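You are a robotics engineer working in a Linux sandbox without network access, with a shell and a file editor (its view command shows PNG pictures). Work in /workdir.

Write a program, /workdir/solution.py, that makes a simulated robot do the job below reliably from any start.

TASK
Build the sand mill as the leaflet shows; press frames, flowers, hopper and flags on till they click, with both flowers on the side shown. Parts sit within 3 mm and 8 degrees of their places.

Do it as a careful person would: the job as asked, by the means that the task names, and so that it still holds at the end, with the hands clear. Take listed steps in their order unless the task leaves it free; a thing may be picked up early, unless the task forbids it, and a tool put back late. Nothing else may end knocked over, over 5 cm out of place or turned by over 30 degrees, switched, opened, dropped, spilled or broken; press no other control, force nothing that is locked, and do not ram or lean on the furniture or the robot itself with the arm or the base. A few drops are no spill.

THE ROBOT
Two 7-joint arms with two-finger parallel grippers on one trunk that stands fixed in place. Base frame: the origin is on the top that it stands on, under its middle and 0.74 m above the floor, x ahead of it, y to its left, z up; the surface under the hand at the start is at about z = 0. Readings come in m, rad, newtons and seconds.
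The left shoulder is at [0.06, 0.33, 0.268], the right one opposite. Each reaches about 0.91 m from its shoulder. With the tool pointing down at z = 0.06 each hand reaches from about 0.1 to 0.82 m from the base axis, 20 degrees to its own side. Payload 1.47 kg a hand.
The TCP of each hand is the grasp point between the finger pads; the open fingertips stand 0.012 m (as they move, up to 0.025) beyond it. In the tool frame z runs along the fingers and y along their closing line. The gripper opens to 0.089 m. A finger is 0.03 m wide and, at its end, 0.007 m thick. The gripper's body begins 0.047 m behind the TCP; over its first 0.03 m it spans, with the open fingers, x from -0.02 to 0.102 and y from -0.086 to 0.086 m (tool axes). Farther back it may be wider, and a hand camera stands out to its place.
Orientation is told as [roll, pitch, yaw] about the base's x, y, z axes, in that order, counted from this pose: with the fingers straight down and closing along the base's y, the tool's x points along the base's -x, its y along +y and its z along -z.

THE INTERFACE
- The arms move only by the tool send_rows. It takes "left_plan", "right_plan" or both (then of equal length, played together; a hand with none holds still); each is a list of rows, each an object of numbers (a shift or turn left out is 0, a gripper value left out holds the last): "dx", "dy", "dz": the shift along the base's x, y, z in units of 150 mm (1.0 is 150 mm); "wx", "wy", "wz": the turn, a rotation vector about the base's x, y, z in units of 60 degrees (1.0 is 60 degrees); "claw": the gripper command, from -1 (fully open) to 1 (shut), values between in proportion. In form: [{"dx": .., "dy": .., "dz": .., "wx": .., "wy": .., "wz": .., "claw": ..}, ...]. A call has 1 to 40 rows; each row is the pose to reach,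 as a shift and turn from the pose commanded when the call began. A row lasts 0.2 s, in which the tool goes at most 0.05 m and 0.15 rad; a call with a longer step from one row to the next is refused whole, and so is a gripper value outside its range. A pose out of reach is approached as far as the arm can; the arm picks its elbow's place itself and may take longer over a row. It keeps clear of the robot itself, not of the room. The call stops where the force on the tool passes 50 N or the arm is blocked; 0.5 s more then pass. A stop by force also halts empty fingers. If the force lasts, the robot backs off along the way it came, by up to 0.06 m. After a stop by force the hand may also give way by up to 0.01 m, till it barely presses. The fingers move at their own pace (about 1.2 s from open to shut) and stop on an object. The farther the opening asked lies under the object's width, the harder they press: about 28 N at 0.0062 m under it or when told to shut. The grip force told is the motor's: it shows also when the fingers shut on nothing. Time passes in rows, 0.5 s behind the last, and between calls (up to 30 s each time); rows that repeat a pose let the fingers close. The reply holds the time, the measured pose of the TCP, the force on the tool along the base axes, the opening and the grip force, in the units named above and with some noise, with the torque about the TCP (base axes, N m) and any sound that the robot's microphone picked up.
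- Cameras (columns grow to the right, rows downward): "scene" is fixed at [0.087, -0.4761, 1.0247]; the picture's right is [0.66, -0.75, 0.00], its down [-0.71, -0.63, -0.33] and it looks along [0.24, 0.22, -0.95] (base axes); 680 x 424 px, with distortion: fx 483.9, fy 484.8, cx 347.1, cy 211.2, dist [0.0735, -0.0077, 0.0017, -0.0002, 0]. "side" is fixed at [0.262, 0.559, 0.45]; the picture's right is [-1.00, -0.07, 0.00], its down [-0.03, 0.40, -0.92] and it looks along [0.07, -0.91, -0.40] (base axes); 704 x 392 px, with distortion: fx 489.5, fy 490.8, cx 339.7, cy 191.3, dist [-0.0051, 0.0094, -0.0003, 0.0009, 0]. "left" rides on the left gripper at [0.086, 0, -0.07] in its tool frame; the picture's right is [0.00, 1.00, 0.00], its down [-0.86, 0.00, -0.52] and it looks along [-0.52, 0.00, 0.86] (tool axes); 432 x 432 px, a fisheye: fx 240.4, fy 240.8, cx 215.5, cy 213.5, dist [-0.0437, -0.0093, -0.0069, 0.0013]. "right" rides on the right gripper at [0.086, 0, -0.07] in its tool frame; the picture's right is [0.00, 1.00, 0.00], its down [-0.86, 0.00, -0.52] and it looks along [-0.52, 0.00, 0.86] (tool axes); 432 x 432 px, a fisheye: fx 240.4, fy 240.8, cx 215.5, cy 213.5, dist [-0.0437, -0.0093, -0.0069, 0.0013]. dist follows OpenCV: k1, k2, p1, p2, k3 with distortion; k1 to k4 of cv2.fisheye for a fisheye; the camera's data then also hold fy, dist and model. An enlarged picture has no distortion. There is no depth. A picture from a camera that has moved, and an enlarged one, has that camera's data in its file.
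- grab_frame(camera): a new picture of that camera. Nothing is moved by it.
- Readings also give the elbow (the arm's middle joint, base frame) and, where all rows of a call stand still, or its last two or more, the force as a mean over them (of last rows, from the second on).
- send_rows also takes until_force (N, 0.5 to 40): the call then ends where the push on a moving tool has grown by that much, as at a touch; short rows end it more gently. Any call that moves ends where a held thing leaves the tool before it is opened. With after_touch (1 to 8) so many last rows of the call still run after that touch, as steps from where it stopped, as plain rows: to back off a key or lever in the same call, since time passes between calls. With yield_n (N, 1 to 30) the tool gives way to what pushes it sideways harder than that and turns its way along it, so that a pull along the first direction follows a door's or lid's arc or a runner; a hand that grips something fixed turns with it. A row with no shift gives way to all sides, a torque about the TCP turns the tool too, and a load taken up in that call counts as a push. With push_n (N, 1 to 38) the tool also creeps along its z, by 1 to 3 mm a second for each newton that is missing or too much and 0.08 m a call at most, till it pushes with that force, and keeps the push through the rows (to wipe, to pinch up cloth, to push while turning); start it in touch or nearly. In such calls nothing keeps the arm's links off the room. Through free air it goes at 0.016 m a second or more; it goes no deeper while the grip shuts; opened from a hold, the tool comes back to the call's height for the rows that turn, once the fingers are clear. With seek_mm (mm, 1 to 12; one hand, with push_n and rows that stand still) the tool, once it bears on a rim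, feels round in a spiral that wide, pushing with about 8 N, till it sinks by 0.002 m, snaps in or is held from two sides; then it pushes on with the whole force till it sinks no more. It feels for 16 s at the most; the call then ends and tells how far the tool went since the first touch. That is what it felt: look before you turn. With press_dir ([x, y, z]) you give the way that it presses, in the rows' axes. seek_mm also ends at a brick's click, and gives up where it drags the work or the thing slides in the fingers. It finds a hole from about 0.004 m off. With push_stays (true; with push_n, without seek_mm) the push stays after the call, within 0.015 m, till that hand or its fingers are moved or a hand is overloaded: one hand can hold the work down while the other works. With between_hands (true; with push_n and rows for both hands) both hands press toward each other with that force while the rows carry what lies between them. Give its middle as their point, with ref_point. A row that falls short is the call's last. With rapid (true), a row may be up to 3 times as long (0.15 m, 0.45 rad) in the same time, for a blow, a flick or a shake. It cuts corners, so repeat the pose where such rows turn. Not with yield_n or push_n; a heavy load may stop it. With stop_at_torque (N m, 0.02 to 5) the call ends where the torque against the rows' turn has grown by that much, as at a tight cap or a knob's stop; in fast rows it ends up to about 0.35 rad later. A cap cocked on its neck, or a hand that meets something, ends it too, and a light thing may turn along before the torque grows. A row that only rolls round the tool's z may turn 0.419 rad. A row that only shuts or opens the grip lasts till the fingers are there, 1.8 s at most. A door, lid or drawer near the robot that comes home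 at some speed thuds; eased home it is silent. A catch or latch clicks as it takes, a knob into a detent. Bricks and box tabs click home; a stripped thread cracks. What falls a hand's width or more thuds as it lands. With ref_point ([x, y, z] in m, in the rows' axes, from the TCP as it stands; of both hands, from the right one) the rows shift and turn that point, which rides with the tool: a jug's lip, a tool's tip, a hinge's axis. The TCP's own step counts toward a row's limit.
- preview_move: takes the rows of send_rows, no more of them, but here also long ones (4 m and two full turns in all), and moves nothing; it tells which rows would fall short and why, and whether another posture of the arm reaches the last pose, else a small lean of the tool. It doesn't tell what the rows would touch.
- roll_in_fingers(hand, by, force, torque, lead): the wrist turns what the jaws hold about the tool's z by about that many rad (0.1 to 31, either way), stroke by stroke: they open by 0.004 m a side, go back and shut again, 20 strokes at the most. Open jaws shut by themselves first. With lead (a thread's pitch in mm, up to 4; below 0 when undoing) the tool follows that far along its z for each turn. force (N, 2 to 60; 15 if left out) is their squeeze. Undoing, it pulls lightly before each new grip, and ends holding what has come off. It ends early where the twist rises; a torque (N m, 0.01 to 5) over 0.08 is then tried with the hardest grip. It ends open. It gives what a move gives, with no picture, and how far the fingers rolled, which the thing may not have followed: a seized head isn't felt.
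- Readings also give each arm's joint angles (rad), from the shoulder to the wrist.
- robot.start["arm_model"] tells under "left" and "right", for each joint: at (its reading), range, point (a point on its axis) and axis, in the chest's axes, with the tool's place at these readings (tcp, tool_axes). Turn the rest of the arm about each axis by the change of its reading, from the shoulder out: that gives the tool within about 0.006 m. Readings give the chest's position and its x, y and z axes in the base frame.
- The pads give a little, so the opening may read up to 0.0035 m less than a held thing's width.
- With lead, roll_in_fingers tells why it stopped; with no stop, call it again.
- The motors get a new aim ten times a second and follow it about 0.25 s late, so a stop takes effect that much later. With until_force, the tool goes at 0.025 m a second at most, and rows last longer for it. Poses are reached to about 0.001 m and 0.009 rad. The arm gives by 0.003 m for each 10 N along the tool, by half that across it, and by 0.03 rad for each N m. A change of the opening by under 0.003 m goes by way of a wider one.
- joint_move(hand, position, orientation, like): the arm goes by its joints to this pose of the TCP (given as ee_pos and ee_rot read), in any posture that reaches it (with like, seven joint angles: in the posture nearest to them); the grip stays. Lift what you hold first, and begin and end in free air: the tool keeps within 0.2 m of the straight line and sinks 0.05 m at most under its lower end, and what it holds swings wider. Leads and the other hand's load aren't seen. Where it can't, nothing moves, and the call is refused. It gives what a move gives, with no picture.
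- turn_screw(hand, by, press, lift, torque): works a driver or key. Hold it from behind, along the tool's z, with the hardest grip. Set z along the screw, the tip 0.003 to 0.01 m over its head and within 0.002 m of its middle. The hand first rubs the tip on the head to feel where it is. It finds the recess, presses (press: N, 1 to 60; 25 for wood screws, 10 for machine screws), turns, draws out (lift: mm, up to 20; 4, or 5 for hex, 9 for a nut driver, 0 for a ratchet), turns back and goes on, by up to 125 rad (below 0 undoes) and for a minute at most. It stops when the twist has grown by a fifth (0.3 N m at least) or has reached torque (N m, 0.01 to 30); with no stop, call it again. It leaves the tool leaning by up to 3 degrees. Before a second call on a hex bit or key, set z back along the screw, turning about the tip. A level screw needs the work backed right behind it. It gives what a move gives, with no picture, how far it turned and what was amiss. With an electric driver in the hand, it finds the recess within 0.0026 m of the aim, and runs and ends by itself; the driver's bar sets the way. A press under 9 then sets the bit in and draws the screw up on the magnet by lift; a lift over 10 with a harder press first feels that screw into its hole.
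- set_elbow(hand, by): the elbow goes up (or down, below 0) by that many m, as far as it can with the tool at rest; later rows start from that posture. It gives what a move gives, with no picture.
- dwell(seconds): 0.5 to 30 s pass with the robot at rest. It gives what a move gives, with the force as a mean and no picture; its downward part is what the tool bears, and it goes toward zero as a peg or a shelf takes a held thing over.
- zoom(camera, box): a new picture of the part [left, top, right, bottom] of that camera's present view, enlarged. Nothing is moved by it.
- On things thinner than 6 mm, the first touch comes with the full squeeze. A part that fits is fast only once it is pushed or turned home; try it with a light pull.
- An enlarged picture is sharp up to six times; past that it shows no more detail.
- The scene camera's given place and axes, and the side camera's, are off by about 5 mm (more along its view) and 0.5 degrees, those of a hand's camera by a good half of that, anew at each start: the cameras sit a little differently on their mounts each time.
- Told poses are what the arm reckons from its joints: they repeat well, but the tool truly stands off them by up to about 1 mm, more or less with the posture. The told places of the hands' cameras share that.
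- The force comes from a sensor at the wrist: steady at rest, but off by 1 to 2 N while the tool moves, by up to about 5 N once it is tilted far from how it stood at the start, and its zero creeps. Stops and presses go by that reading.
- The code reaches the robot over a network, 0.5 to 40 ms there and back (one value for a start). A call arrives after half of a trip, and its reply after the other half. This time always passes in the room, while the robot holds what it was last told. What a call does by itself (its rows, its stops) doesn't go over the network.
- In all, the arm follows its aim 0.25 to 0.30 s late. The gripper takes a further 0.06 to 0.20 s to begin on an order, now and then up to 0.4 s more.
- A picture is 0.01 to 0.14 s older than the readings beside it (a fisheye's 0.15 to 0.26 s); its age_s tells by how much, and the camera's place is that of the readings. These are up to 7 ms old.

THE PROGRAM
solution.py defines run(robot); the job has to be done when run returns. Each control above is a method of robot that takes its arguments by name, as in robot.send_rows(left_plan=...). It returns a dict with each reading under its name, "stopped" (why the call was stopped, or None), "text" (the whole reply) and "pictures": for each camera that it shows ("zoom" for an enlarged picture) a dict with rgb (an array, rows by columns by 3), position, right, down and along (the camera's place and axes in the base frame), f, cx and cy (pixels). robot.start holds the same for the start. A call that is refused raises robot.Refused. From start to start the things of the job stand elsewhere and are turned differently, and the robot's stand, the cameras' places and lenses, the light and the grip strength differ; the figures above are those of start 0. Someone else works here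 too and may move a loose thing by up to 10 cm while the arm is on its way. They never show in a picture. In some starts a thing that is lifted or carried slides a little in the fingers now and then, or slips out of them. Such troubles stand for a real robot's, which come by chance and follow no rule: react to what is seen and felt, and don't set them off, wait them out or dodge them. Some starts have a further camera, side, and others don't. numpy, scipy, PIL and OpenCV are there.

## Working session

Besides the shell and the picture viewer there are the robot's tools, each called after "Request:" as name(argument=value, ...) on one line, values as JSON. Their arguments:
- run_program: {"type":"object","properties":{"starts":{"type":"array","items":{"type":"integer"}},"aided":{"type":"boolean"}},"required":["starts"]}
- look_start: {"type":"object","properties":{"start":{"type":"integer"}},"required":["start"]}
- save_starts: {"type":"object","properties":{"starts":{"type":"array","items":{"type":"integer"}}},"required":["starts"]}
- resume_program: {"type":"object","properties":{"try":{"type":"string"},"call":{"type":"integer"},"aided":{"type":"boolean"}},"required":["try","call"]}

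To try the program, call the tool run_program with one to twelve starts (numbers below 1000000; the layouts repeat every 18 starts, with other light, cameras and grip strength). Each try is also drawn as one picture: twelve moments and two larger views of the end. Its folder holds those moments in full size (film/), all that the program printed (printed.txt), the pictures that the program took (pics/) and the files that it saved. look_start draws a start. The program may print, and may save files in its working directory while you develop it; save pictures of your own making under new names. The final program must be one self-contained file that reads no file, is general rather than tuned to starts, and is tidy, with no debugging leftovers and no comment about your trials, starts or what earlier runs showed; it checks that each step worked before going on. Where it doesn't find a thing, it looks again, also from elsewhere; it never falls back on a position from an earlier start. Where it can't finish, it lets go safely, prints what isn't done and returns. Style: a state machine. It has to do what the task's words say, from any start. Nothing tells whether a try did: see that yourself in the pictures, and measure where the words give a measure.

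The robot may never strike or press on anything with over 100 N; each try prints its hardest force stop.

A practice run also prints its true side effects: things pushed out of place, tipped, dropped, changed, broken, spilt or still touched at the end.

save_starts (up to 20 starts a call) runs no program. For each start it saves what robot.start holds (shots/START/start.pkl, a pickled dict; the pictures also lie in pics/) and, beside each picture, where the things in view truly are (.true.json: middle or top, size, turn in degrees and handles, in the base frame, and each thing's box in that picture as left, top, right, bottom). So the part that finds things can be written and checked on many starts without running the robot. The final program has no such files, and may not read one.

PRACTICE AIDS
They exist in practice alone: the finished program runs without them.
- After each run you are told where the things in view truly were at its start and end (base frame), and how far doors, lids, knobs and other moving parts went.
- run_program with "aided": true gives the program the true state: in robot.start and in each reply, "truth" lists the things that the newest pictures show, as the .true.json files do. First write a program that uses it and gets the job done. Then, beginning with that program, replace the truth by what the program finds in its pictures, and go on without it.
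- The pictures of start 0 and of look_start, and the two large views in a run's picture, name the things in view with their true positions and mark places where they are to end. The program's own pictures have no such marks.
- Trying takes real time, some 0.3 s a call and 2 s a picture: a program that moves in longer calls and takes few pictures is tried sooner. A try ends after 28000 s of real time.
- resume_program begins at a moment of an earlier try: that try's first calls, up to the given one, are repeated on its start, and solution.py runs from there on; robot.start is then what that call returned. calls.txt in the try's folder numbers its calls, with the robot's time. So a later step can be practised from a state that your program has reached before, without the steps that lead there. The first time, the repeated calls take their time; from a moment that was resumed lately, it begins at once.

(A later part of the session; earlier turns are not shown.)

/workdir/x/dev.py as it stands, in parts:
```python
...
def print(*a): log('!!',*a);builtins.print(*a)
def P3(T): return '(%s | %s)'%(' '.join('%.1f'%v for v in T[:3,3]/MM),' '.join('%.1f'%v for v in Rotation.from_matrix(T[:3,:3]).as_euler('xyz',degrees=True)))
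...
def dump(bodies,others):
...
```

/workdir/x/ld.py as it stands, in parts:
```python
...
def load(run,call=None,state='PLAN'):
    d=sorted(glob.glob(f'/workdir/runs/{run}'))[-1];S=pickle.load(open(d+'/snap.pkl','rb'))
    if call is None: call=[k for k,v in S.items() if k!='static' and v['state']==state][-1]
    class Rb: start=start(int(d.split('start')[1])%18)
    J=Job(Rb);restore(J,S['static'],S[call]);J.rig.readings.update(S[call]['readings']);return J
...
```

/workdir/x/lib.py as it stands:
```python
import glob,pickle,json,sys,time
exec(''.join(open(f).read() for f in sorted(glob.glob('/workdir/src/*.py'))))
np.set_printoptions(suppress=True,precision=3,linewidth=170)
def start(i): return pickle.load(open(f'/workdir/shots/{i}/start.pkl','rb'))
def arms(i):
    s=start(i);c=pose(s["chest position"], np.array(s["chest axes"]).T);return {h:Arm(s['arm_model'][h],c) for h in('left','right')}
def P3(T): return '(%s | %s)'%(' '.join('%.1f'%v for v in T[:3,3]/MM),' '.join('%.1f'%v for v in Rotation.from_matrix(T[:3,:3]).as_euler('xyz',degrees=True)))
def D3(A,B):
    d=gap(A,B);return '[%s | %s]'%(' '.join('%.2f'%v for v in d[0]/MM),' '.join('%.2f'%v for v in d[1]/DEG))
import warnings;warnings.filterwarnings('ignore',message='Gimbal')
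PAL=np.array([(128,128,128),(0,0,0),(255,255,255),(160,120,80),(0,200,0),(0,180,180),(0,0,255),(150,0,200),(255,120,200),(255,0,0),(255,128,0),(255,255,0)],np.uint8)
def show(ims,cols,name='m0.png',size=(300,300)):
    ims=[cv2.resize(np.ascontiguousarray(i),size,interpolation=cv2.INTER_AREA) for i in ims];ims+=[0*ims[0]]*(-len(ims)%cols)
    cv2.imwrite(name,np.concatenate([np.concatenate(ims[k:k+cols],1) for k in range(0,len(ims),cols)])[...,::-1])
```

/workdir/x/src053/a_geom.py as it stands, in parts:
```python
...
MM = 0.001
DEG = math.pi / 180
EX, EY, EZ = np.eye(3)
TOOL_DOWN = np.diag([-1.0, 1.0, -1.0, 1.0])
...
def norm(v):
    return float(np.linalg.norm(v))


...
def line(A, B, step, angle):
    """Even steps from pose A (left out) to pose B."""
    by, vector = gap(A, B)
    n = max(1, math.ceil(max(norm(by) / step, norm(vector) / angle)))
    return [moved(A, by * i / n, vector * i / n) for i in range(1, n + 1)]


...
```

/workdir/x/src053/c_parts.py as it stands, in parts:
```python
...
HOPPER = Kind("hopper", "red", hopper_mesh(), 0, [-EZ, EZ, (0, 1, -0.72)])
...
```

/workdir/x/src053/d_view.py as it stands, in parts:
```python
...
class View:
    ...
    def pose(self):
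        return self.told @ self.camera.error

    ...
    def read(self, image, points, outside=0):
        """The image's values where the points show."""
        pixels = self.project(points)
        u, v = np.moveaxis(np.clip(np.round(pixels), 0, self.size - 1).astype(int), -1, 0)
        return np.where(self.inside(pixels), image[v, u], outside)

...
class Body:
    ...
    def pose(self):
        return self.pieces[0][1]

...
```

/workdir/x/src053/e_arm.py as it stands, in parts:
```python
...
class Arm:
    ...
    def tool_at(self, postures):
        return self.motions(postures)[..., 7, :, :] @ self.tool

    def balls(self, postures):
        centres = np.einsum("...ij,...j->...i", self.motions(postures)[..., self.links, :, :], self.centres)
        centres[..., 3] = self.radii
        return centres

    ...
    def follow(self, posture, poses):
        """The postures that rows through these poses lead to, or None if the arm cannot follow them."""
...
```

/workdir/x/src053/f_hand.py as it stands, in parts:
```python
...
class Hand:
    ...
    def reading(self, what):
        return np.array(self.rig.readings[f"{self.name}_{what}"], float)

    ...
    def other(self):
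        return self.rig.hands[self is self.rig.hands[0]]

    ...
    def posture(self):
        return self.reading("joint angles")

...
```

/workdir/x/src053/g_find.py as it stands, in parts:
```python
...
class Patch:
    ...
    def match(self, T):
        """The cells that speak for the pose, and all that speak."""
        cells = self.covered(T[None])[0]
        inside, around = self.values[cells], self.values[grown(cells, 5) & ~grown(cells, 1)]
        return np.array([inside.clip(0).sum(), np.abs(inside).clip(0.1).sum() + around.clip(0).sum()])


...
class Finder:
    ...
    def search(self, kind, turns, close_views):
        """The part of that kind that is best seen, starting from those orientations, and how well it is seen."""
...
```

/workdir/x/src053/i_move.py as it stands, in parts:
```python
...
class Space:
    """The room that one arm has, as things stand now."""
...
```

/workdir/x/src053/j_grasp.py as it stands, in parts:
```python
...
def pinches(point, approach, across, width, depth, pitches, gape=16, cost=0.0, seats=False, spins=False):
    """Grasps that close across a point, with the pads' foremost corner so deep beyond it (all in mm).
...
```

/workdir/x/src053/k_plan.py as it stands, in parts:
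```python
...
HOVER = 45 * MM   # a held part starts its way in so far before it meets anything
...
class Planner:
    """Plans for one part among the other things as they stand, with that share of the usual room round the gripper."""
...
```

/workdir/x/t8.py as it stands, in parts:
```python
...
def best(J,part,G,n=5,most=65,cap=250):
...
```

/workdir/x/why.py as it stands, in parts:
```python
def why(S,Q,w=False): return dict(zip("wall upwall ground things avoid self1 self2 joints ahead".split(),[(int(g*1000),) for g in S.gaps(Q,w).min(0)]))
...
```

```bash
cd /workdir; cat src/f_hand.py src/h_world.py; sed -n 420,434p runs/053_start151/out.txt | cut -c1-260;  sed -n 655,668p runs/053_start151/out.txt | cut -c1-200; grep -n '^ *44[12] \|^ *64[2] ' runs/053_start151/calls.txt | cut -c1-400; ls runs/053_start159 | grep -v fit | grep -v '^m' ; ls runs/053_start159/film
```

```text
# ---------------------------------------------------------------------------
# Driving the robot
# ---------------------------------------------------------------------------

OUT_OF_REACH = "out of reach"


class Trouble(Exception):
    """A step did not go as planned."""


class Lost(Trouble):
    """Something is not where it was thought to be."""


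class Refusal(Trouble):
    """The robot would not do as it was told."""


class Hand:
    """One arm with its gripper and camera."""

    def __init__(self, rig, name):
        self.rig, self.name = rig, name
        start = rig.robot.start
        self.arm = Arm(start["arm_model"][name], pose(start["chest position"], np.array(start["chest axes"]).T))
        self.camera = Camera()
        self.first_view, self.first_pose = View(start["pictures"][name], self.camera), self.pose
        self.mount = inv(self.pose) @ self.first_view.told
        self.aim = self.pose
        self.exit = None                         # while it is in among things, the pose by which it gets out
        self.load, self.hold = None, np.eye(4)   # the part in the fingers, and its pose in the tool frame

    def reading(self, what):
        return np.array(self.rig.readings[f"{self.name}_{what}"], float)

    @property
    def other(self):
        return self.rig.hands[self is self.rig.hands[0]]

    @property
    def pose(self):
        return pose(self.reading("ee_pos"), Rotation.from_euler("xyz", self.reading("ee_rot")).as_matrix()) @ TOOL_DOWN

    @property
    def posture(self):
        return self.reading("joint angles")

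    @property
    def width(self):
        return float(np.clip(self.reading("width"), 0, WIDE_OPEN))

    @property
    def force(self):
        return self.reading("wrist_force")

    def tool_balls(self, width):
        """Balls that hold the gripper at that opening and its load, in the tool frame."""
        balls = box_balls(gripper_boxes(width), 36 * MM)
        if self.load:
            skin = apply(self.hold, self.load.kind.skin)
            balls = np.r_[balls, [(*point, 10 * MM) for point in skin[spread(skin, 20 * MM)]]]
        return balls

    def balls(self, postures=None):
        """Balls that hold arm, gripper and load in all those postures, or as they are now."""
        postures = self.posture if postures is None else postures
        tool = balls_at(self.arm.tool_at(postures), self.tool_balls(self.width))
        return np.concatenate([self.arm.balls(postures), tool], -2).reshape(-1, 4)

    def looking(self, target, azimuth, elevation, distance):
        """The tool's pose that lets the camera look at the target. The azimuth counts toward the hand's own side."""
        axes = (turn(EZ * azimuth * DEG * -self.arm.mirror) @ turn(EY * elevation * DEG))[:3, [1, 2, 0]]
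        return pose(target - axes[:, 2] * distance, axes) @ inv(self.mount)

    def view_from(self, tool):
        """What the camera's geometry would be with the tool at that pose."""
        view = self.first_view.copy()
        view.told = tool @ self.mount
        return view

    def rows(self, poses, width=None):
        """The poses as an argument of send_rows."""
        plan = []
        for T in poses:
            by, vector = gap(self.aim, T)
            plan.append(dict(zip(("dx", "dy", "dz", "wx", "wy", "wz"), np.r_[by / 0.15, vector / (60 * DEG)].tolist())))
            if width is not None:
                plan[-1]["claw"] = float(np.clip(1 - 2 * width / WIDE_OPEN, -1, 1))
        return {f"{self.name}_plan": plan}

    def lift_off(self, width):
        """End a push: let the strain go where the tool stands, and back away along the fingers."""
        poses = [self.pose, self.pose @ shift(z=-4 * MM), self.pose @ shift(z=-10 * MM)]
        self.aim = self.pose if self.rig.call("send_rows", **self.rows(poses, width))["stopped"] else poses[-1]

    def glide(self, goal, step=15 * MM, width=None, **options):
        """Go straight to the goal. Tells whether a touch that the options wait for ended it."""
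        for _ in range(6):
            poses = line(self.aim, goal, step, 0.1)
            stopped = self.rig.call("send_rows", **self.rows(poses[:40], width), **options)["stopped"]
            if not stopped:
                self.aim = poses[:40][-1]
                if len(poses) <= 40:
                    return False
            elif "as much as was asked" in stopped:
                way = unit(gap(self.aim, goal)[0])
                self.aim = moved(self.aim, way * (gap(self.aim, self.pose)[0] @ way))
                return True
            else:
                self.aim = self.pose
                if self.load or "left the tool" not in stopped:
                    break
        raise (Refusal if stopped == OUT_OF_REACH else Lost)(f"the {self.name} hand was stopped: {stopped}")

    def feel(self, goal, force=3, step=1 * MM):
        """Go gently toward the goal till the tool touches something. Tells how much of the way is left."""
        self.glide(goal, step, until_force=force)
        return norm(gap(self.aim, goal)[0])

    def grip(self, width):
        self.rig.call("send_rows", **self.rows([self.aim] * 2, width))

    def jump(self, posture, goal):
        """Go by the joints to the goal, in about that posture."""
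        angles = Rotation.from_matrix((goal @ TOOL_DOWN)[:3, :3]).as_euler("xyz")
        reply = self.rig.call("joint_move", hand=self.name, position=goal[:3, 3].tolist(),
                              orientation=angles.tolist(), like=np.asarray(posture).tolist())
        self.aim = self.pose if reply["stopped"] else goal
        if reply["stopped"]:
            raise Lost(f"the {self.name} arm was stopped: {reply['stopped']}")


class Push:
    """A hand's push in one direction, from where it is aimed at the start."""

    def __init__(self, hand, way):
        self.hand, self.way = hand, way
        self.start, self.onward = hand.aim, 0.0
        self.free_force, self.free_moment = hand.force, hand.reading("moment")

    @property
    def force(self):
        return max(0.0, (self.free_force - self.hand.force) @ self.way)

    @property
    def depth(self):
        return gap(self.start, self.hand.pose)[0] @ self.way

    def advance(self):
        """Aim a little farther. Empty fingers also roll, till both bear alike."""
        hand = self.hand
        self.onward = max(self.depth, self.onward if self.force < 0.6 else -math.inf) + 0.4 * MM
        if not hand.load:
            axis = unit(np.cross(hand.pose[:3, 1], self.way))
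            roll = 0.03 * (hand.reading("moment") - self.free_moment) @ axis
            self.start = turn(axis * roll, apply(self.start, (-15 * MM, 0, tip_reach(hand.width)))) @ self.start

    def aim(self, load):
        """The aim at which the yielding arm keeps to its line while its fingertips push with that load."""
        hand, T = self.hand, moved(self.start, self.way * self.onward)
        return moved(T, *hand.arm.give(hand.posture, self.way * load, T[:3, 2] * tip_reach(hand.width)))


class Rig:
    """The robot: its newest readings, its hands and its cameras."""

    def __init__(self, robot):
        self.robot = robot
        self.readings = dict(robot.start)
        self.snaps = self.pops = 0   # how often joints were heard to click, and to come open again
        self.at_rest = True
        self.hands = [Hand(self, "left"), Hand(self, "right")]

    @property
    def clicks(self):
        return self.snaps - self.pops

    def call(self, control, **arguments):
        try:
            reply = getattr(self.robot, control)(**arguments)
        except self.robot.Refused as refusal:
            raise Refusal(f"{control} was refused: {refusal}") from None
        self.readings.update(reply)
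        heard = " ".join(re.findall("heard:.*", reply["text"]))
        self.snaps += heard.count("snap") + heard.count("click")
        self.pops += heard.count("pop")
        self.at_rest = control in ("dwell", "zoom", "grab_frame")
        if OUT_OF_REACH in reply["text"] and not reply["stopped"]:
            return {**reply, "stopped": OUT_OF_REACH}
        return reply

    def step(self, aims, relax=False):
        """Take some hands at once to aims close by, and let the forces settle. They may first let their strain go."""
        plans = {}
        for hand, aim in aims.items():
            plans.update(hand.rows([hand.pose if relax else aim, aim, aim]))
        stopped = self.call("send_rows", **plans)["stopped"]
        for hand, aim in aims.items():
            hand.aim = hand.pose if stopped else aim

    def view(self, picture, hand):
        own, other = (apply(h.pose, box_triangles(gripper_boxes(h.width)[:end], 1 * MM))
                      for h, end in ((hand, -2), (hand.other, None)))
        balls = [h.arm.balls(h.posture) for h in self.hands]
        return View(picture, hand.camera, np.r_[own, other], np.concatenate(balls + [TRUNK_BALLS]))

    def picture(self, control, hand, **arguments):
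        if not self.at_rest:
            self.call("dwell", seconds=0.5)
        pictures = self.call(control, camera=hand.name, **arguments)["pictures"]
        return self.view(next(iter(pictures.values())), hand)

    def wide_view(self, hand):
        view = self.picture("grab_frame", hand)
        view.balance()
        return view

    def close_view(self, hand, points, margin=8 * MM):
        """An enlarged view of the points from a hand's camera, or None if it does not look their way."""
        lens = hand.view_from(hand.pose)
        rays = apply(inv(lens.pose), points)
        rays = rays[(unit(rays)[:, 2] > math.cos(50 * DEG)) & (unit(rays)[:, 1] < 0.5)]
        if len(rays) < 0.4 * len(points):
            return None
        slopes = rays[:, :2] / rays[:, 2:]
        middle, half = (slopes.min(0) + slopes.max(0)) / 2, np.ptp(slopes, axis=0).max() / 2 + margin / rays[:, 2].mean()
        ends = lens.project(apply(lens.pose, [(*(middle + (0, side * half)), 1) for side in (-1, 1)]), rim=np.inf)
        box = np.clip([ends[:, 0].mean() - 12, ends[0, 1], ends[:, 0].mean() + 12, ends[1, 1] + 1], 0, lens.size[0])
        return self.picture("zoom", hand, box=box.astype(int).tolist())


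# ---------------------------------------------------------------------------
# What stands where
# ---------------------------------------------------------------------------

def best_run(values):
    """First and last index of the run of values with the greatest sum."""
    sums = np.r_[0, np.cumsum(values)]
    end = int(np.argmax(sums - np.minimum.accumulate(sums)))
    return int(np.argmin(sums[:end + 1])), end - 1


def table_corners(views):
    """The least and the greatest x and y of the table's top."""
    xs, ys = np.arange(-0.4, 1.0, 4 * MM), np.arange(-1.3, 1.3, 2 * MM)
    labels = np.array([view.read(view.labels, lattice(xs, ys, [0])[:, :, 0], COLOURS.index("dark")) for view in views])
    wood, wall = ((labels == COLOURS.index(name)).sum(0) for name in ("wood", "other"))
    table = 2 * wood > wall
    right, left = best_run(table[(xs > 0.1) & (xs < 0.6)].mean(0) - 0.2)
    near, far = best_run(table[:, right:left].mean(1) - 0.1)
    return np.array([xs[near], ys[right]]), np.array([xs[far], ys[left]])


@dataclass(eq=False)
class Seat:
    """A part's place in the mill."""

    kind: Kind
    local: np.ndarray   # its pose in the base's frame
    bearers: list       # the seats of the parts that guide and bear it
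    free: float         # so far out of the seat it is free of them
    drop: float = 0.0   # so far out it is let go; with 0 it is pressed in till it clicks
    filled: bool = False

    @property
    def clicks(self):
        return bool(self.bearers) and not self.drop

    @property
    def backed(self):
        """Whether pressing the part in would shove or tip the mill, were it not for the other hand."""
        return self.kind in (FLOWER, FLAG)

    def takes(self, part, site):
        """Whether the part sits as it should."""
        off, angle = self.kind.miss(part.pose, site @ self.local)
        return off < 2.8 * MM and angle < 7 * DEG


def leaflet_seats():
    """The seats in the leaflet's order. The base's sockets are on its +y side, and the flowers go on +x."""
    seats = []

    def add(kind, place, bearers, free, drop=0, axes=np.eye(4)):
        seats.append(Seat(kind, pose(np.array(place) * MM) @ axes, bearers, free * MM, drop * MM))
        return seats[-1]

    across, level = turn(EZ * 90 * DEG), turn(EY * 90 * DEG)
    base = add(BASE, (0, 0, 0), [], 0)
    lower = [base] + [add(TALL_FRAME, (x, 0, 16), [base], 10, axes=across) for x in (-30, 30)]
    big_wheel = add(BIG_WHEEL, (0, 0, 55.6), lower, 51, 11, level)
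    floor = add(FLOOR, (0, 0, 95.8), lower, 7.5, 5.5)
    upper = [floor] + [add(SHORT_FRAME, (x, 0, 107.8), [floor], 10, axes=across) for x in (-30, 30)]
    small_wheel = add(SMALL_WHEEL, (0, 0, 138.6), upper, 42, 11, level)
    roof = add(ROOF, (0, 0, 169.7), upper, 7.5, 5.5)
    add(FLOWER, (38, 0, 55.6), [big_wheel], 10, axes=level)
    add(FLOWER, (38, 0, 138.6), [small_wheel], 10, axes=level)
    hopper = add(HOPPER, (0, 0, 176.7), [roof], 9)
    add(SPADE, (-62, 40, 5), [base], 23, 6)
    add(RAKE, (62, 40, 5), [base], 23, 6)
    add(FLAG, (42, 0, 181.7), [roof, hopper], 9)
    add(FLAG, (-42, 0, 181.7), [roof, hopper], 9)
    add(SIEVE, (0, 0, 212), [roof, hopper], 12, 3)
    return seats


class World:
    """The table, with walls at its right and far edges, and the things on it."""

    def __init__(self, views):
        for view in views:
            view.balance()
        self.low, self.high = table_corners(views)
        self.ground = 0.29   # all below is taken as filled until it has been looked at
        self.site = None     # where the mill is built
        self.tight = 0       # with 1 the present errand makes do with less room and odd grasps, with 2 with the least room
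        self.berth = 0.0     # how much farther from the robot itself the arms keep after it has refused a move
        self.seats = leaflet_seats()
        self.loose, self.fixtures = [], []
        self.clutter = np.zeros((0, 3))

    def but(self, **changes):
        world = copy.copy(self)
        vars(world).update(changes)
        return world

    def without(self, *parts):
        return self.but(loose=[part for part in self.loose if part not in parts])

    def before(self, seat):
        """The world with the mill built up to that seat."""
        return self.but(seats=[replace(earlier, filled=True) for earlier in self.seats[:self.seats.index(seat)]])

    def seated(self, seat):
        return Part(seat.kind, self.site @ seat.local)

    def way_out(self, seat):
        return self.site[:3, 0] if seat.kind is FLOWER else EZ

    @property
    def mill(self):
        return [self.seated(seat) for seat in self.seats if seat.filled]

    @property
    def base(self):
        return next(part for part in self.things if part.kind is BASE)

    @property
    def open_seats(self):
        return [seat for seat in self.seats if not seat.filled]

    @property
    def things(self):
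        return self.mill + self.loose + self.fixtures

    def points(self):
        return np.concatenate([self.clutter] + [part.skin for part in self.things])

    def wall_gaps(self, points):
        return np.minimum(points[..., 1] - self.low[1], self.high[0] - points[..., 0])


== 429 PLAN clicks 3
== 429 PICK_UP clicks 3 flower right seat 10  (240.7 -212.4 -0.1 | -0.0 0.0 77.5) lean 29 cost 5.9
   #430 t=683.5 cpu 2.4 send_rows  right (460.1 -179.6 417.9 | 0.0 0.3 -0.2) F[-0.1, 0.0, 0.5] w52.0/0
   #431 t=687.0 cpu 0.7 joint_move  left (309.2 -61.9 347.3 | -34.6 37.2 117.7) F[-0.4, -0.4, -0.5] w52.0/0 q[1.06 -0.39 0.18 2.33 -0.87 0.87 0.84] dq 0.02
   #432 t=689.3 cpu 0.0 joint_move  left (265.1 140.9 285.6 | 0.1 -18.8 -80.0) F[0.4, -0.3, 0.4] w52.0/0 q[0.59 -0.93 -0.02 2.67 0.24 1.18 2.25] dq 0.03
   #433 t=693.2 cpu 0.1 joint_move  right (280.9 -200.0 82.4 | 0.1 -30.0 -162.8) F[-0.1, 0.6, 0.5] w52.0/0 q[0.77 -0.03 -0.30 2.53 0.08 1.16 0.12] dq 0.30
  fit44 flower s 0.78 c 1.00 n 441 v2 (241.0 -212.0 -0.1 | 0.0 0.0 77.4) moved [0.4 0.4 -0.1 | -0.0 0.0 -0.1]
   #437 t=696.0 cpu 0.7 send_rows  right (271.4 -202.2 64.9 | 0.2 -30.1 -162.7) F[-0.1, 0.5, 0.6] w52.0/0
   #438 t=699.4 cpu 0.0 send_rows until_force=4 right (252.6 -208.3 30.0 | 0.1 -30.1 -162.7) F[0.4, 0.9, 0.5] w52.0/0
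   #439 t=700.9 cpu 0.0 send_rows  right (252.7 -208.3 30.1 | 0.1 -30.1 -162.7) F[0.4, 0.4, 1.1] w36.4/28
   #440 t=702.5 cpu 0.0 send_rows  right (252.6 -209.0 54.8 | 0.1 -30.1 -162.7) F[-0.1, 0.2, 0.5] w36.4/27
   #441 t=703.4 cpu 0.0 send_rows  right (252.6 -208.6 75.1 | 0.2 -30.1 -162.7) F[0.4, 0.4, 0.2] w36.4/27
== 441 INSERT clicks 3
   #442 t=706.8 cpu 0.7 joint_move  right (235.1 -188.2 91.9 | -11.7 -10.7 -146.4) F[0.7, 0.0, 0.4] w36.4/27 q[0.49 -0.47 0.04 2.89 0.26 0.94 -0.22] dq 1.52 LIKE [ 0.05 -0.39 -0.02  2.85  0.98  1.22 -1.74] the right forearm leant on something, up to 54 N harde
!! INSERT: the right arm was stopped: stopped (right hand): the arm was blocked; the commanded pose is now the measured one
   #629 t=998.6 cpu 5.1 send_rows  right (346.8 -87.9 312.2 | -0.1 -30.4 178.3) F[-0.2, 0.6, 0.8] w20.9/0 hardest press of base, trunk or arm so far: 54 N stops so far: 1
   #630 t=1001.5 cpu 0.1 joint_move  right (393.1 -376.8 76.6 | 0.3 38.3 113.0) F[-0.3, -0.5, 0.9] w20.9/0 q[0.16 -0.15 -0.01 2.79 -1.18 0.71 2.33] dq 0.01 hardest press of base, trunk or arm so far: 
   #631 t=1002.5 cpu 0.0 dwell  hardest press of base, trunk or arm so far: 54 N stops so far: 1
  fit67 flag s 0.82 c 0.82 n 337 v2 (404.2 -400.4 5.7 | -109.5 -84.3 -137.3) moved [0.4 0.0 -0.0 | -0.4 1.4 0.3]
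   #634 t=1004.5 cpu 0.9 send_rows  right (398.4 -387.3 61.0 | 0.0 37.8 113.4) F[-0.8, -0.3, 0.6] w20.9/0 hardest press of base, trunk or arm so far: 54 N stops so far: 1
   #635 t=1007.8 cpu 0.0 send_rows until_force=4 right (408.3 -410.6 29.6 | 0.0 37.8 113.3) F[-0.5, -0.1, 1.1] w20.9/0 hardest press of base, trunk or arm so far: 54 N stops so far: 1
   #636 t=1009.3 cpu 0.0 send_rows  right (408.3 -410.6 29.6 | 0.0 37.8 113.3) F[-0.7, -0.1, 0.8] w6.5/27 hardest press of base, trunk or arm so far: 54 N stops so far: 1
   #637 t=1010.9 cpu 0.0 send_rows  right (408.3 -411.0 54.6 | 0.0 37.8 113.4) F[-0.6, -0.6, 0.3] w6.5/27 hardest press of base, trunk or arm so far: 54 N stops so far: 1
   #638 t=1012.0 cpu 0.0 send_rows  right (408.7 -410.3 97.3 | 0.1 37.8 113.4) F[-0.7, -0.9, 0.9] w6.5/27 hardest press of base, trunk or arm so far: 54 N stops so far: 1
== 638 HAND_OVER clicks 6
   #639 t=1015.1 cpu 1.3 send_rows  left (273.8 51.7 251.3 | 40.1 0.0 -179.9) F[-0.1, -0.8, 0.6] w18.7/0 hardest press of base, trunk or arm so far: 54 N stops so far: 1
   #640 t=1017.5 cpu 0.2 joint_move  left (225.5 68.4 286.5 | 20.3 -24.6 -126.2) F[0.0, -0.8, 0.4] w18.7/0 q[0.48 -1.02 0.24 2.76 0.69 1.09 1.42] dq 0.01 hardest press of base, trunk or arm so far: 54
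   #641 t=1019.6 cpu 0.0 joint_move  left (191.6 108.7 286.0 | 0.2 -19.1 -55.0) F[0.2, -0.4, 0.5] w18.7/0 q[0.30 -1.29 0.45 2.73 0.58 1.37 2.65] dq 0.02 hardest press of base, trunk or arm so far: 54 
   #642 t=1024.1 cpu 0.8 joint_move  right (433.5 -141.7 183.4 | -32.3 18.9 150.0) F[-0.5, -1.4, 0.3] w6.5/27 q[0.62 -0.39 -0.13 2.86 0.24 0.03 0.67] dq 1.01 LIKE [ 0.74 -0.16 -0.04  2.1   0.94  1.04 
441:441 703.4 s send_rows
442:442 706.8 s joint_move
642:642 1024.1 s joint_move
calls.txt
film
film.png
out.txt
pics
printed.txt
snap.pkl
solution.py
sv.pkl
00_0s.png
01_39s.png
02_73s.png
03_125s.png
04_179s.png
05_225s.png
06_311s.png
07_385s.png
08_537s.png
09_754s.png
10_836s.png
11_1021s.png
```

```bash
cd /workdir; export OMP_NUM_THREADS=1; cat x/why.py; cat > x/t18.py <<'E'
exec(open('x/ld.py').read())
for a,b in((441,442),(638,642)):
    J=load('053_start151',a);h=J.hands[1];print('q0',h.posture.round(2),P3(h.pose@TOOL_DOWN),'model',P3(h.arm.tool_at(h.posture)@TOOL_DOWN),h.reading('elbow'))
    J=load('053_start151',b);h=J.hands[1];print('q1',h.posture.round(2),P3(h.pose@TOOL_DOWN),'model',P3(h.arm.tool_at(h.posture)@TOOL_DOWN),h.reading('elbow'))
    S=Space(J.world,h,h.other.balls());print(why(S,h.posture[None]),J.world.low,J.world.high)
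    B=h.arm.balls(h.posture)
    for l,x in zip(h.arm.links,B):
        if l>=2: print('  ',l,(x*1000).round())
    for p in J.world.fixtures: print(p.kind.name,P3(p.pose))
    print(h.arm.limits)
E
python3 x/t18.py; grep -n '#44[23] \|#64[23] ' runs/053_start151/out.txt | cut -c1-700
```

```text
def why(S,Q,w=False): return dict(zip("wall upwall ground things avoid self1 self2 joints ahead".split(),[(int(g*1000),) for g in S.gaps(Q,w).min(0)]))
def explain(S,poses):
    Q=S.arm.postures(poses[0])
    if not Q: print('   no IK')
    for q in Q:
        p=S.arm.follow(q,[T for A,B in zip(poses,poses[1:]) for T in line(A,B,.03,.2)])
        print('   ',q,'nofollow'*(p is None),{k:v for k,v in why(S,q[None] if p is None else p,True).items() if v[0]<5})
q0 [ 0.76 -0.1  -0.28  2.63  0.07  1.12  0.14] (252.6 -208.6 75.1 | 0.2 -30.1 -162.7) model (252.8 -208.7 75.4 | 0.2 -30.1 -162.7) [ 0.086 -0.326  0.565]
q1 [ 0.49 -0.48  0.04  2.89  0.26  0.94 -0.22] (235.1 -188.2 91.9 | -11.7 -10.7 -146.4) model (235.3 -187.9 92.4 | -11.6 -10.6 -146.5) [-0.018 -0.369  0.553]
{'wall': (-16,), 'upwall': (53,), 'ground': (28,), 'things': (12,), 'avoid': (158,), 'self1': (39,), 'self2': (247,), 'joints': (16,), 'ahead': (187,)} [-0.116 -0.482] [0.692 1.108]
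   2 [   0. -277.  321.   56.]
   2 [ -10. -316.  375.   56.]
   2 [ -15. -364.  428.   56.]
   3 [ -34. -380.  475.   54.]
   3 [ -18. -370.  553.   56.]
   3 [  12. -422.  554.   56.]
   4 [  67. -390.  541.   52.]
   4 [ 110. -326.  520.   52.]
   5 [ 120. -291.  489.   45.]
   5 [ 148. -282.  455.   40.]
   5 [ 184. -296.  417.   37.]
   5 [ 221. -303.  375.   40.]
   5 [ 248. -282.  339.   46.]
   6 [ 231. -231.  347.   50.]
   6 [ 265. -218.  338.   47.]
   6 [ 280. -199.  256.   46.]
   6 [ 289. -202.  290.   46.]
   6 [ 298. -204.  323.   46.]
leaflet (466.9 27.5 -0.0 | 0.1 0.1 0.7)
rack (344.9 215.7 0.0 | 0.0 0.0 0.0)
stand (340.0 -344.9 0.0 | 0.0 0.0 0.0)
[[-2.1    2.1  ]
 [-1.45   2.059]
 [-3.054  3.054]
 [-0.052  3.159]
 [-3.054  3.054]
 [ 0.     3.107]
 [-3.054  3.054]]
q0 [ 0.09 -0.19 -0.08  2.76 -1.2   0.67  2.19] (408.7 -410.3 97.3 | 0.1 37.8 113.4) model (408.7 -410.0 97.6 | 0.0 37.8 113.4) [ 0.055 -0.335  0.566]
q1 [ 0.62 -0.39 -0.13  2.86  0.24  0.03  0.67] (433.5 -141.7 183.4 | -32.3 18.9 150.0) model (432.9 -141.6 182.8 | -32.2 18.8 150.1) [ 0.013 -0.372  0.559]
{'wall': (-19,), 'upwall': (52,), 'ground': (111,), 'things': (24,), 'avoid': (161,), 'self1': (44,), 'self2': (247,), 'joints': (-7,), 'ahead': (199,)} [-0.116 -0.482] [0.692 1.108]
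   2 [  -2. -282.  324.   56.]
   2 [  -3. -320.  379.   56.]
   2 [   2. -365.  435.   56.]
   3 [ -12. -381.  484.   54.]
   3 [  13. -372.  559.   56.]
   3 [  42. -424.  556.   56.]
   4 [  96. -394.  540.   52.]
   4 [ 139. -330.  517.   52.]
   5 [ 148. -295.  487.   45.]
   5 [ 173. -284.  451.   40.]
   5 [ 205. -298.  409.   37.]
   5 [ 238. -305.  365.   40.]
   5 [ 263. -284.  327.   46.]
   6 [ 247. -232.  338.   50.]
   6 [ 278. -227.  358.   47.]
   6 [ 348. -197.  319.   46.]
   6 [ 330. -208.  347.   46.]
   6 [ 312. -220.  375.   46.]
leaflet (466.9 27.5 -0.0 | 0.1 0.1 0.7)
rack (344.9 215.7 0.0 | 0.0 0.0 0.0)
stand (340.0 -344.9 0.0 | 0.0 0.0 0.0)
[[-2.1    2.1  ]
 [-1.45   2.059]
 [-3.054  3.054]
 [-0.052  3.159]
 [-3.054  3.054]
 [ 0.     3.107]
 [-3.054  3.054]]
433:   #442 t=706.8 cpu 0.7 joint_move  right (235.1 -188.2 91.9 | -11.7 -10.7 -146.4) F[0.7, 0.0, 0.4] w36.4/27 q[0.49 -0.47 0.04 2.89 0.26 0.94 -0.22] dq 1.52 LIKE [ 0.05 -0.39 -0.02  2.85  0.98  1.22 -1.74] the right forearm leant on something, up to 54 N hardest press of base, trunk or arm so far: 54 N stops so far: 1 stopped (right hand): the arm was blocked; the commanded pose is now the measured one
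437:   #443 t=709.5 cpu 1.4 joint_move  right (431.4 -178.1 112.6 | -17.5 8.9 -144.9) F[0.5, -1.0, -0.1] w36.4/27 q[0.19 -0.05 0.06 2.48 0.52 0.74 -0.78] dq 0.00 hardest press of base, trunk or arm so far: 54 N stops so far: 1
668:   #642 t=1024.1 cpu 0.8 joint_move  right (433.5 -141.7 183.4 | -32.3 18.9 150.0) F[-0.5, -1.4, 0.3] w6.5/27 q[0.62 -0.39 -0.13 2.86 0.24 0.03 0.67] dq 1.01 LIKE [ 0.74 -0.16 -0.04  2.1   0.94  1.04 -0.13] the right forearm leant on something, up to 50 N hardest press of base, trunk or arm so far: 54 N stops so far: 2 stopped (right hand): the arm was blocked (forearm on something outside); the commanded pose is now the measured one
672:   #643 t=1026.2 cpu 1.2 send_rows  left (191.6 108.7 286.0 | 0.1 -19.0 -55.2) F[0.1, -0.5, 0.6] w18.7/0 hardest press of base, trunk or arm so far: 54 N stops so far: 2
```

View /workdir/runs/053_start159/film/11_1021s.png

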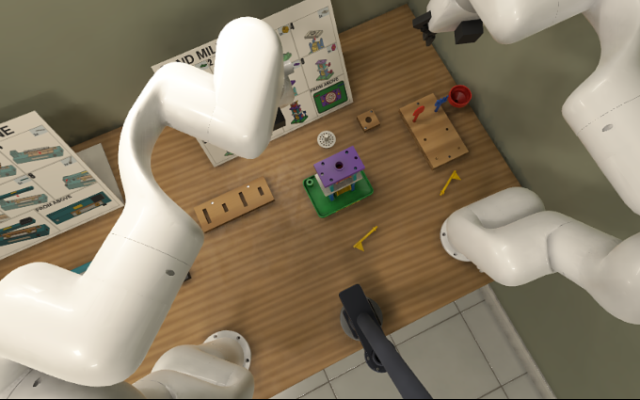

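```bash
cd /workdir; export OMP_NUM_THREADS=1; for d in runs/*_start{15,33,51,69,87,105,123,141}; do [ -f $d/out.txt ] && { echo $d; grep -n 'FIND hopper\|PICK_UP.*hopper\|FIND stand\|FIND rake\|FIND spade' $d/out.txt | cut -c1-150; }; done; grep -n 'FIND stand\|FIND rake\|FIND spade' runs/053_start159/out.txt | cut -c1-100; cat > x/t19.py <<'E'
exec(open('x/t8.py').read().split("if __name__")[0])
J=load('053_start159',479);p=[p for p in J.world.loose if p.kind is HOPPER][0]
G=pinches((0,0,39),-EZ,EY,58.2,10,(0,8,15,22,30,37,45,52,60),8)
best(J,p,G,12,cap=1000)
Planner.lift=lambda s:EZ*HOVER
best(J,p,G,12,cap=1000)
E
python3 x/t19.py
```

```text
runs/028_start33
runs/044_start105
28:  FIND hopper (392.0 -495.8 -0.2 | 0.0 0.0 -4.7) [[(174, 0.55, 884), (0, 0.68, 1539), (52, 0.53, 1540)], [(0, 0.68, 1542)], (0.96, 0.97)]
36:  FIND spade (389.7 -361.6 3.9 | -0.4 -0.7 89.3) [[(0, 0.65, 565), (0, 0.64, 565), (4, 0.39, 564)], [(0, 0.65, 565), (0, 0.65, 565)], (0.59, 0.59)]
37:  FIND rake (391.5 -428.1 4.1 | -4.5 0.6 104.3) [[(3, 0.55, 1068), (93, 0.22, 1065), (0, 0.32, 1082)], [(4, 0.49, 1076), (4, 0.49, 1076)], (0.73, 0
480:  FIND hopper (391.9 -495.3 -0.2 | 0.1 0.0 6.5) [[(0, 0.77, 867), (179, 0.72, 725), (179, 0.51, 719)], [(0, 0.79, 478), (0, 0.79, 478)], [(0, 0.8,
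503:  FIND hopper (392.5 -494.8 -0.1 | 0.1 -0.0 20.8) [[(54, 0.55, 1210), (48, 0.57, 1221), (0, 0.72, 1116)], [(0, 0.7, 1122), (0, 0.7, 1122)], (0.96,
526:  FIND hopper (393.1 -495.2 -0.2 | 0.1 -0.0 16.1) [[(61, 0.51, 1575), (0, 0.68, 1535), (58, 0.53, 1585)], [(0, 0.68, 1539)], (0.97, 0.98)]
527:  FIND rake (389.7 -426.9 4.0 | 0.4 0.1 90.2) [[(0, 0.56, 882), (99, 0.21, 830), (70, 0.26, 792)], [(0, 0.56, 880), (0, 0.56, 880)], (0.72, 0.63)]
529:== 550 PICK_UP clicks 4 hopper right seat 11  (393.1 -495.2 -0.2 | 0.1 -0.0 16.1) lean 14 cost 3.2
39:  FIND spade (391.3 -362.6 3.9 | -0.6 -0.7 89.3) [[(1, 0.7, 596), (0, 0.71, 612), (1, 0.7, 612), 
40:  FIND rake (391.9 -429.4 4.1 | -2.3 -0.6 92.2) [[(2, 0.55, 1061), (4, 0.47, 1039), (15, 0.27, 11
hopper (393.6 -497.1 -0.1 | 0.0 0.0 4.8) fitting 22 lift [0.   0.   0.13] wall [-0.06  -0.532] [0.736 1.042]
   right (396.0 -492.2 53.0 | -0.0 -15.0 -115.2) w58 [0.78, 0.12, -1.12, 2.57, -0.3, 0.56, -1.21] [{'wall': -6}, {'wall': -11}, {'wall': -29}]
   right (396.0 -492.2 53.0 | -0.0 -15.0 -115.2) w58 [0.78, 0.12, -1.12, 2.57, -0.3, 0.56, -1.21] [{'wall': -6}, {'wall': -11}, {'wall': -29}]
   right (394.6 -491.7 53.0 | -0.0 -15.0 -100.2) w58 [0.73, 0.04, -1.1, 2.63, -0.48, 0.5, -1.33] [{'wall': -11}, {'wall': -13}, {'wall': -29}]
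   right (394.6 -491.7 53.0 | -0.0 -15.0 -100.2) w58 [0.73, 0.04, -1.1, 2.63, -0.48, 0.5, -1.33] [{'wall': -11}, {'wall': -13}, {'wall': -29}]
   right (396.0 -492.2 53.0 | -0.0 -15.0 -115.2) w58 [0.24, 0.06, -0.59, 2.57, -0.42, 0.59, -1.13] [{'wall': -13}, {'wall': -13}, {'wall': -13}]
   right (396.0 -492.2 53.0 | -0.0 -15.0 -115.2) w58 [0.24, 0.06, -0.59, 2.57, -0.42, 0.59, -1.13] [{'wall': -13}, {'wall': -13}, {'wall': -13}]
   right (394.6 -491.7 53.0 | -0.0 -15.0 -100.2) w58 [0.21, 0.02, -0.58, 2.62, -0.52, 0.51, -1.3] [{'wall': -14}, {'wall': -14}, {'wall': -14}]
   right (394.6 -491.7 53.0 | -0.0 -15.0 -100.2) w58 [0.21, 0.02, -0.58, 2.62, -0.52, 0.51, -1.3] [{'wall': -14}, {'wall': -14}, {'wall': -14}]
   right (391.8 -492.0 53.0 | -0.0 -15.0 -70.2) w58 [-1.43, -0.07, 1.0, 2.74, -0.48, 0.29, -1.89] [{'wall': -14}, {'wall': -14}, {'wall': -14}]
   right (391.8 -492.0 53.0 | -0.0 -15.0 -70.2) w58 [-1.43, -0.07, 1.0, 2.74, -0.48, 0.29, -1.89] [{'wall': -14}, {'wall': -14}, {'wall': -14}]
   right (394.6 -491.7 53.0 | -0.0 -15.0 -100.2) w58 [-0.37, 0.02, 0.0, 2.62, -0.54, 0.51, -1.29] [{'wall': -15}, {'wall': -15}, {'wall': -15}]
   right (394.6 -491.7 53.0 | -0.0 -15.0 -100.2) w58 [-0.37, 0.02, 0.0, 2.62, -0.54, 0.51, -1.29] [{'wall': -15}, {'wall': -15}, {'wall': -15}]
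hopper (393.6 -497.1 -0.1 | 0.0 0.0 4.8) fitting 22 lift [0.    0.    0.045] wall [-0.06  -0.532] [0.736 1.042]
   right (396.0 -492.2 53.0 | -0.0 -15.0 -115.2) w58 [0.78, 0.12, -1.12, 2.57, -0.3, 0.56, -1.21] [{'wall': -6}, {'wall': -11}, {'wall': -21}]
   right (396.0 -492.2 53.0 | -0.0 -15.0 -115.2) w58 [0.78, 0.12, -1.12, 2.57, -0.3, 0.56, -1.21] [{'wall': -6}, {'wall': -11}, {'wall': -21}]
   right (394.6 -491.7 53.0 | -0.0 -15.0 -100.2) w58 [0.73, 0.04, -1.1, 2.63, -0.48, 0.5, -1.33] [{'wall': -11}, {'wall': -13}, {'wall': -21}]
   right (394.6 -491.7 53.0 | -0.0 -15.0 -100.2) w58 [0.73, 0.04, -1.1, 2.63, -0.48, 0.5, -1.33] [{'wall': -11}, {'wall': -13}, {'wall': -21}]
   right (396.0 -492.2 53.0 | -0.0 -15.0 -115.2) w58 [0.24, 0.06, -0.59, 2.57, -0.42, 0.59, -1.13] [{'wall': -13}, {'wall': -13}, {'wall': -13}]
   right (396.0 -492.2 53.0 | -0.0 -15.0 -115.2) w58 [0.24, 0.06, -0.59, 2.57, -0.42, 0.59, -1.13] [{'wall': -13}, {'wall': -13}, {'wall': -13}]
   right (394.6 -491.7 53.0 | -0.0 -15.0 -100.2) w58 [0.21, 0.02, -0.58, 2.62, -0.52, 0.51, -1.3] [{'wall': -14}, {'wall': -14}, {'wall': -14}]
   right (394.6 -491.7 53.0 | -0.0 -15.0 -100.2) w58 [0.21, 0.02, -0.58, 2.62, -0.52, 0.51, -1.3] [{'wall': -14}, {'wall': -14}, {'wall': -14}]
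   right (391.8 -492.0 53.0 | -0.0 -15.0 -70.2) w58 [-1.43, -0.07, 1.0, 2.74, -0.48, 0.29, -1.89] [{'wall': -14}, {'wall': -14}, {'wall': -14}]
   right (391.8 -492.0 53.0 | -0.0 -15.0 -70.2) w58 [-1.43, -0.07, 1.0, 2.74, -0.48, 0.29, -1.89] [{'wall': -14}, {'wall': -14}, {'wall': -14}]
   right (394.6 -491.7 53.0 | -0.0 -15.0 -100.2) w58 [-0.37, 0.02, 0.0, 2.62, -0.54, 0.51, -1.29] [{'wall': -15}, {'wall': -15}, {'wall': -15}]
   right (394.6 -491.7 53.0 | -0.0 -15.0 -100.2) w58 [-0.37, 0.02, 0.0, 2.62, -0.54, 0.51, -1.29] [{'wall': -15}, {'wall': -15}, {'wall': -15}]
```

```bash
cd /workdir; export OMP_NUM_THREADS=1; cat > x/t20.py <<'E'
exec(open('x/ld.py').read())
R=[]
for d in sorted(glob.glob('runs/05[13]_start*')):
    J=load(d[5:]);H={h.name:h for h in J.hands};Q={};t0=0
    for l in open(d+'/out.txt'):
        m=re.match(r'\s+#(\d+) t=([\d.]+) cpu ([\d.]+) (\w+)',l)
        if not m: continue
        n,t,c,kind=int(m[1]),float(m[2]),float(m[3]),m[4];dt=t-t0-c;t0=t;cont=n==globals().get('n0',-5)+1;n0=n
        for hn,ps in re.findall(r'(left|right) \(([-\d. |]+)\)',l):
            v=np.array(ps.replace('|','').split(),float);T=pose(v[:3]*MM,Rotation.from_euler('xyz',v[3:]*DEG).as_matrix())@TOOL_DOWN;h=H[hn]
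            if kind=='joint_move':
                q=re.search(r' q\[([^\]]*)\]',l)
                if not q: continue
                q=np.array(q[1].split(),float);like=re.search(r'LIKE \[([^\]]*)\]',l)
                if hn in Q and cont: R.append((d[5:],n,hn,dt,Q[hn],np.array(like[1].split(),float) if 'blocked' in l else q,'blocked' in l,Q.get(h.other.name),J.world.low[1]))
                Q[hn]=q
            elif hn in Q:
                p=h.arm.follow(Q[hn],line(h.arm.tool_at(Q[hn]),T,.03,.2))
                if p is None: del Q[hn]
                else: Q[hn]=p[-1]
pickle.dump(R,open('/tmp/R.pkl','wb'));print(len(R))
X=np.array([np.abs(r[5]-r[4]) for r in R]);dt=np.array([r[3] for r in R]);A={h.name:h.arm for h in J.hands}
L=np.array([np.linalg.norm(np.diff(A[r[2]].tool_at(np.linspace(r[4],r[5],17))[:,:3,3],axis=0),axis=1).sum() for r in R])
import matplotlib;matplotlib.use('Agg');import matplotlib.pyplot as plt
f,a=plt.subplots(1,2,figsize=(14,6));a[0].scatter(X.max(1),dt,c=L,s=5);a[1].scatter(L,dt,c=X.max(1),s=5);plt.savefig('/tmp/d.png')
E
time python3 x/t20.py
```

```text
3316Traceback (most recent call last):
  File "/workdir/x/t20.py", line 24, in <module>
    import matplotlib;matplotlib.use('Agg');import matplotlib.pyplot as plt
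    ^^^^^^^^^^^^^^^^^
ModuleNotFoundError: No module named 'matplotlib'

real	0m31.909s
user	0m30.428s
sys	0m1.297s
```

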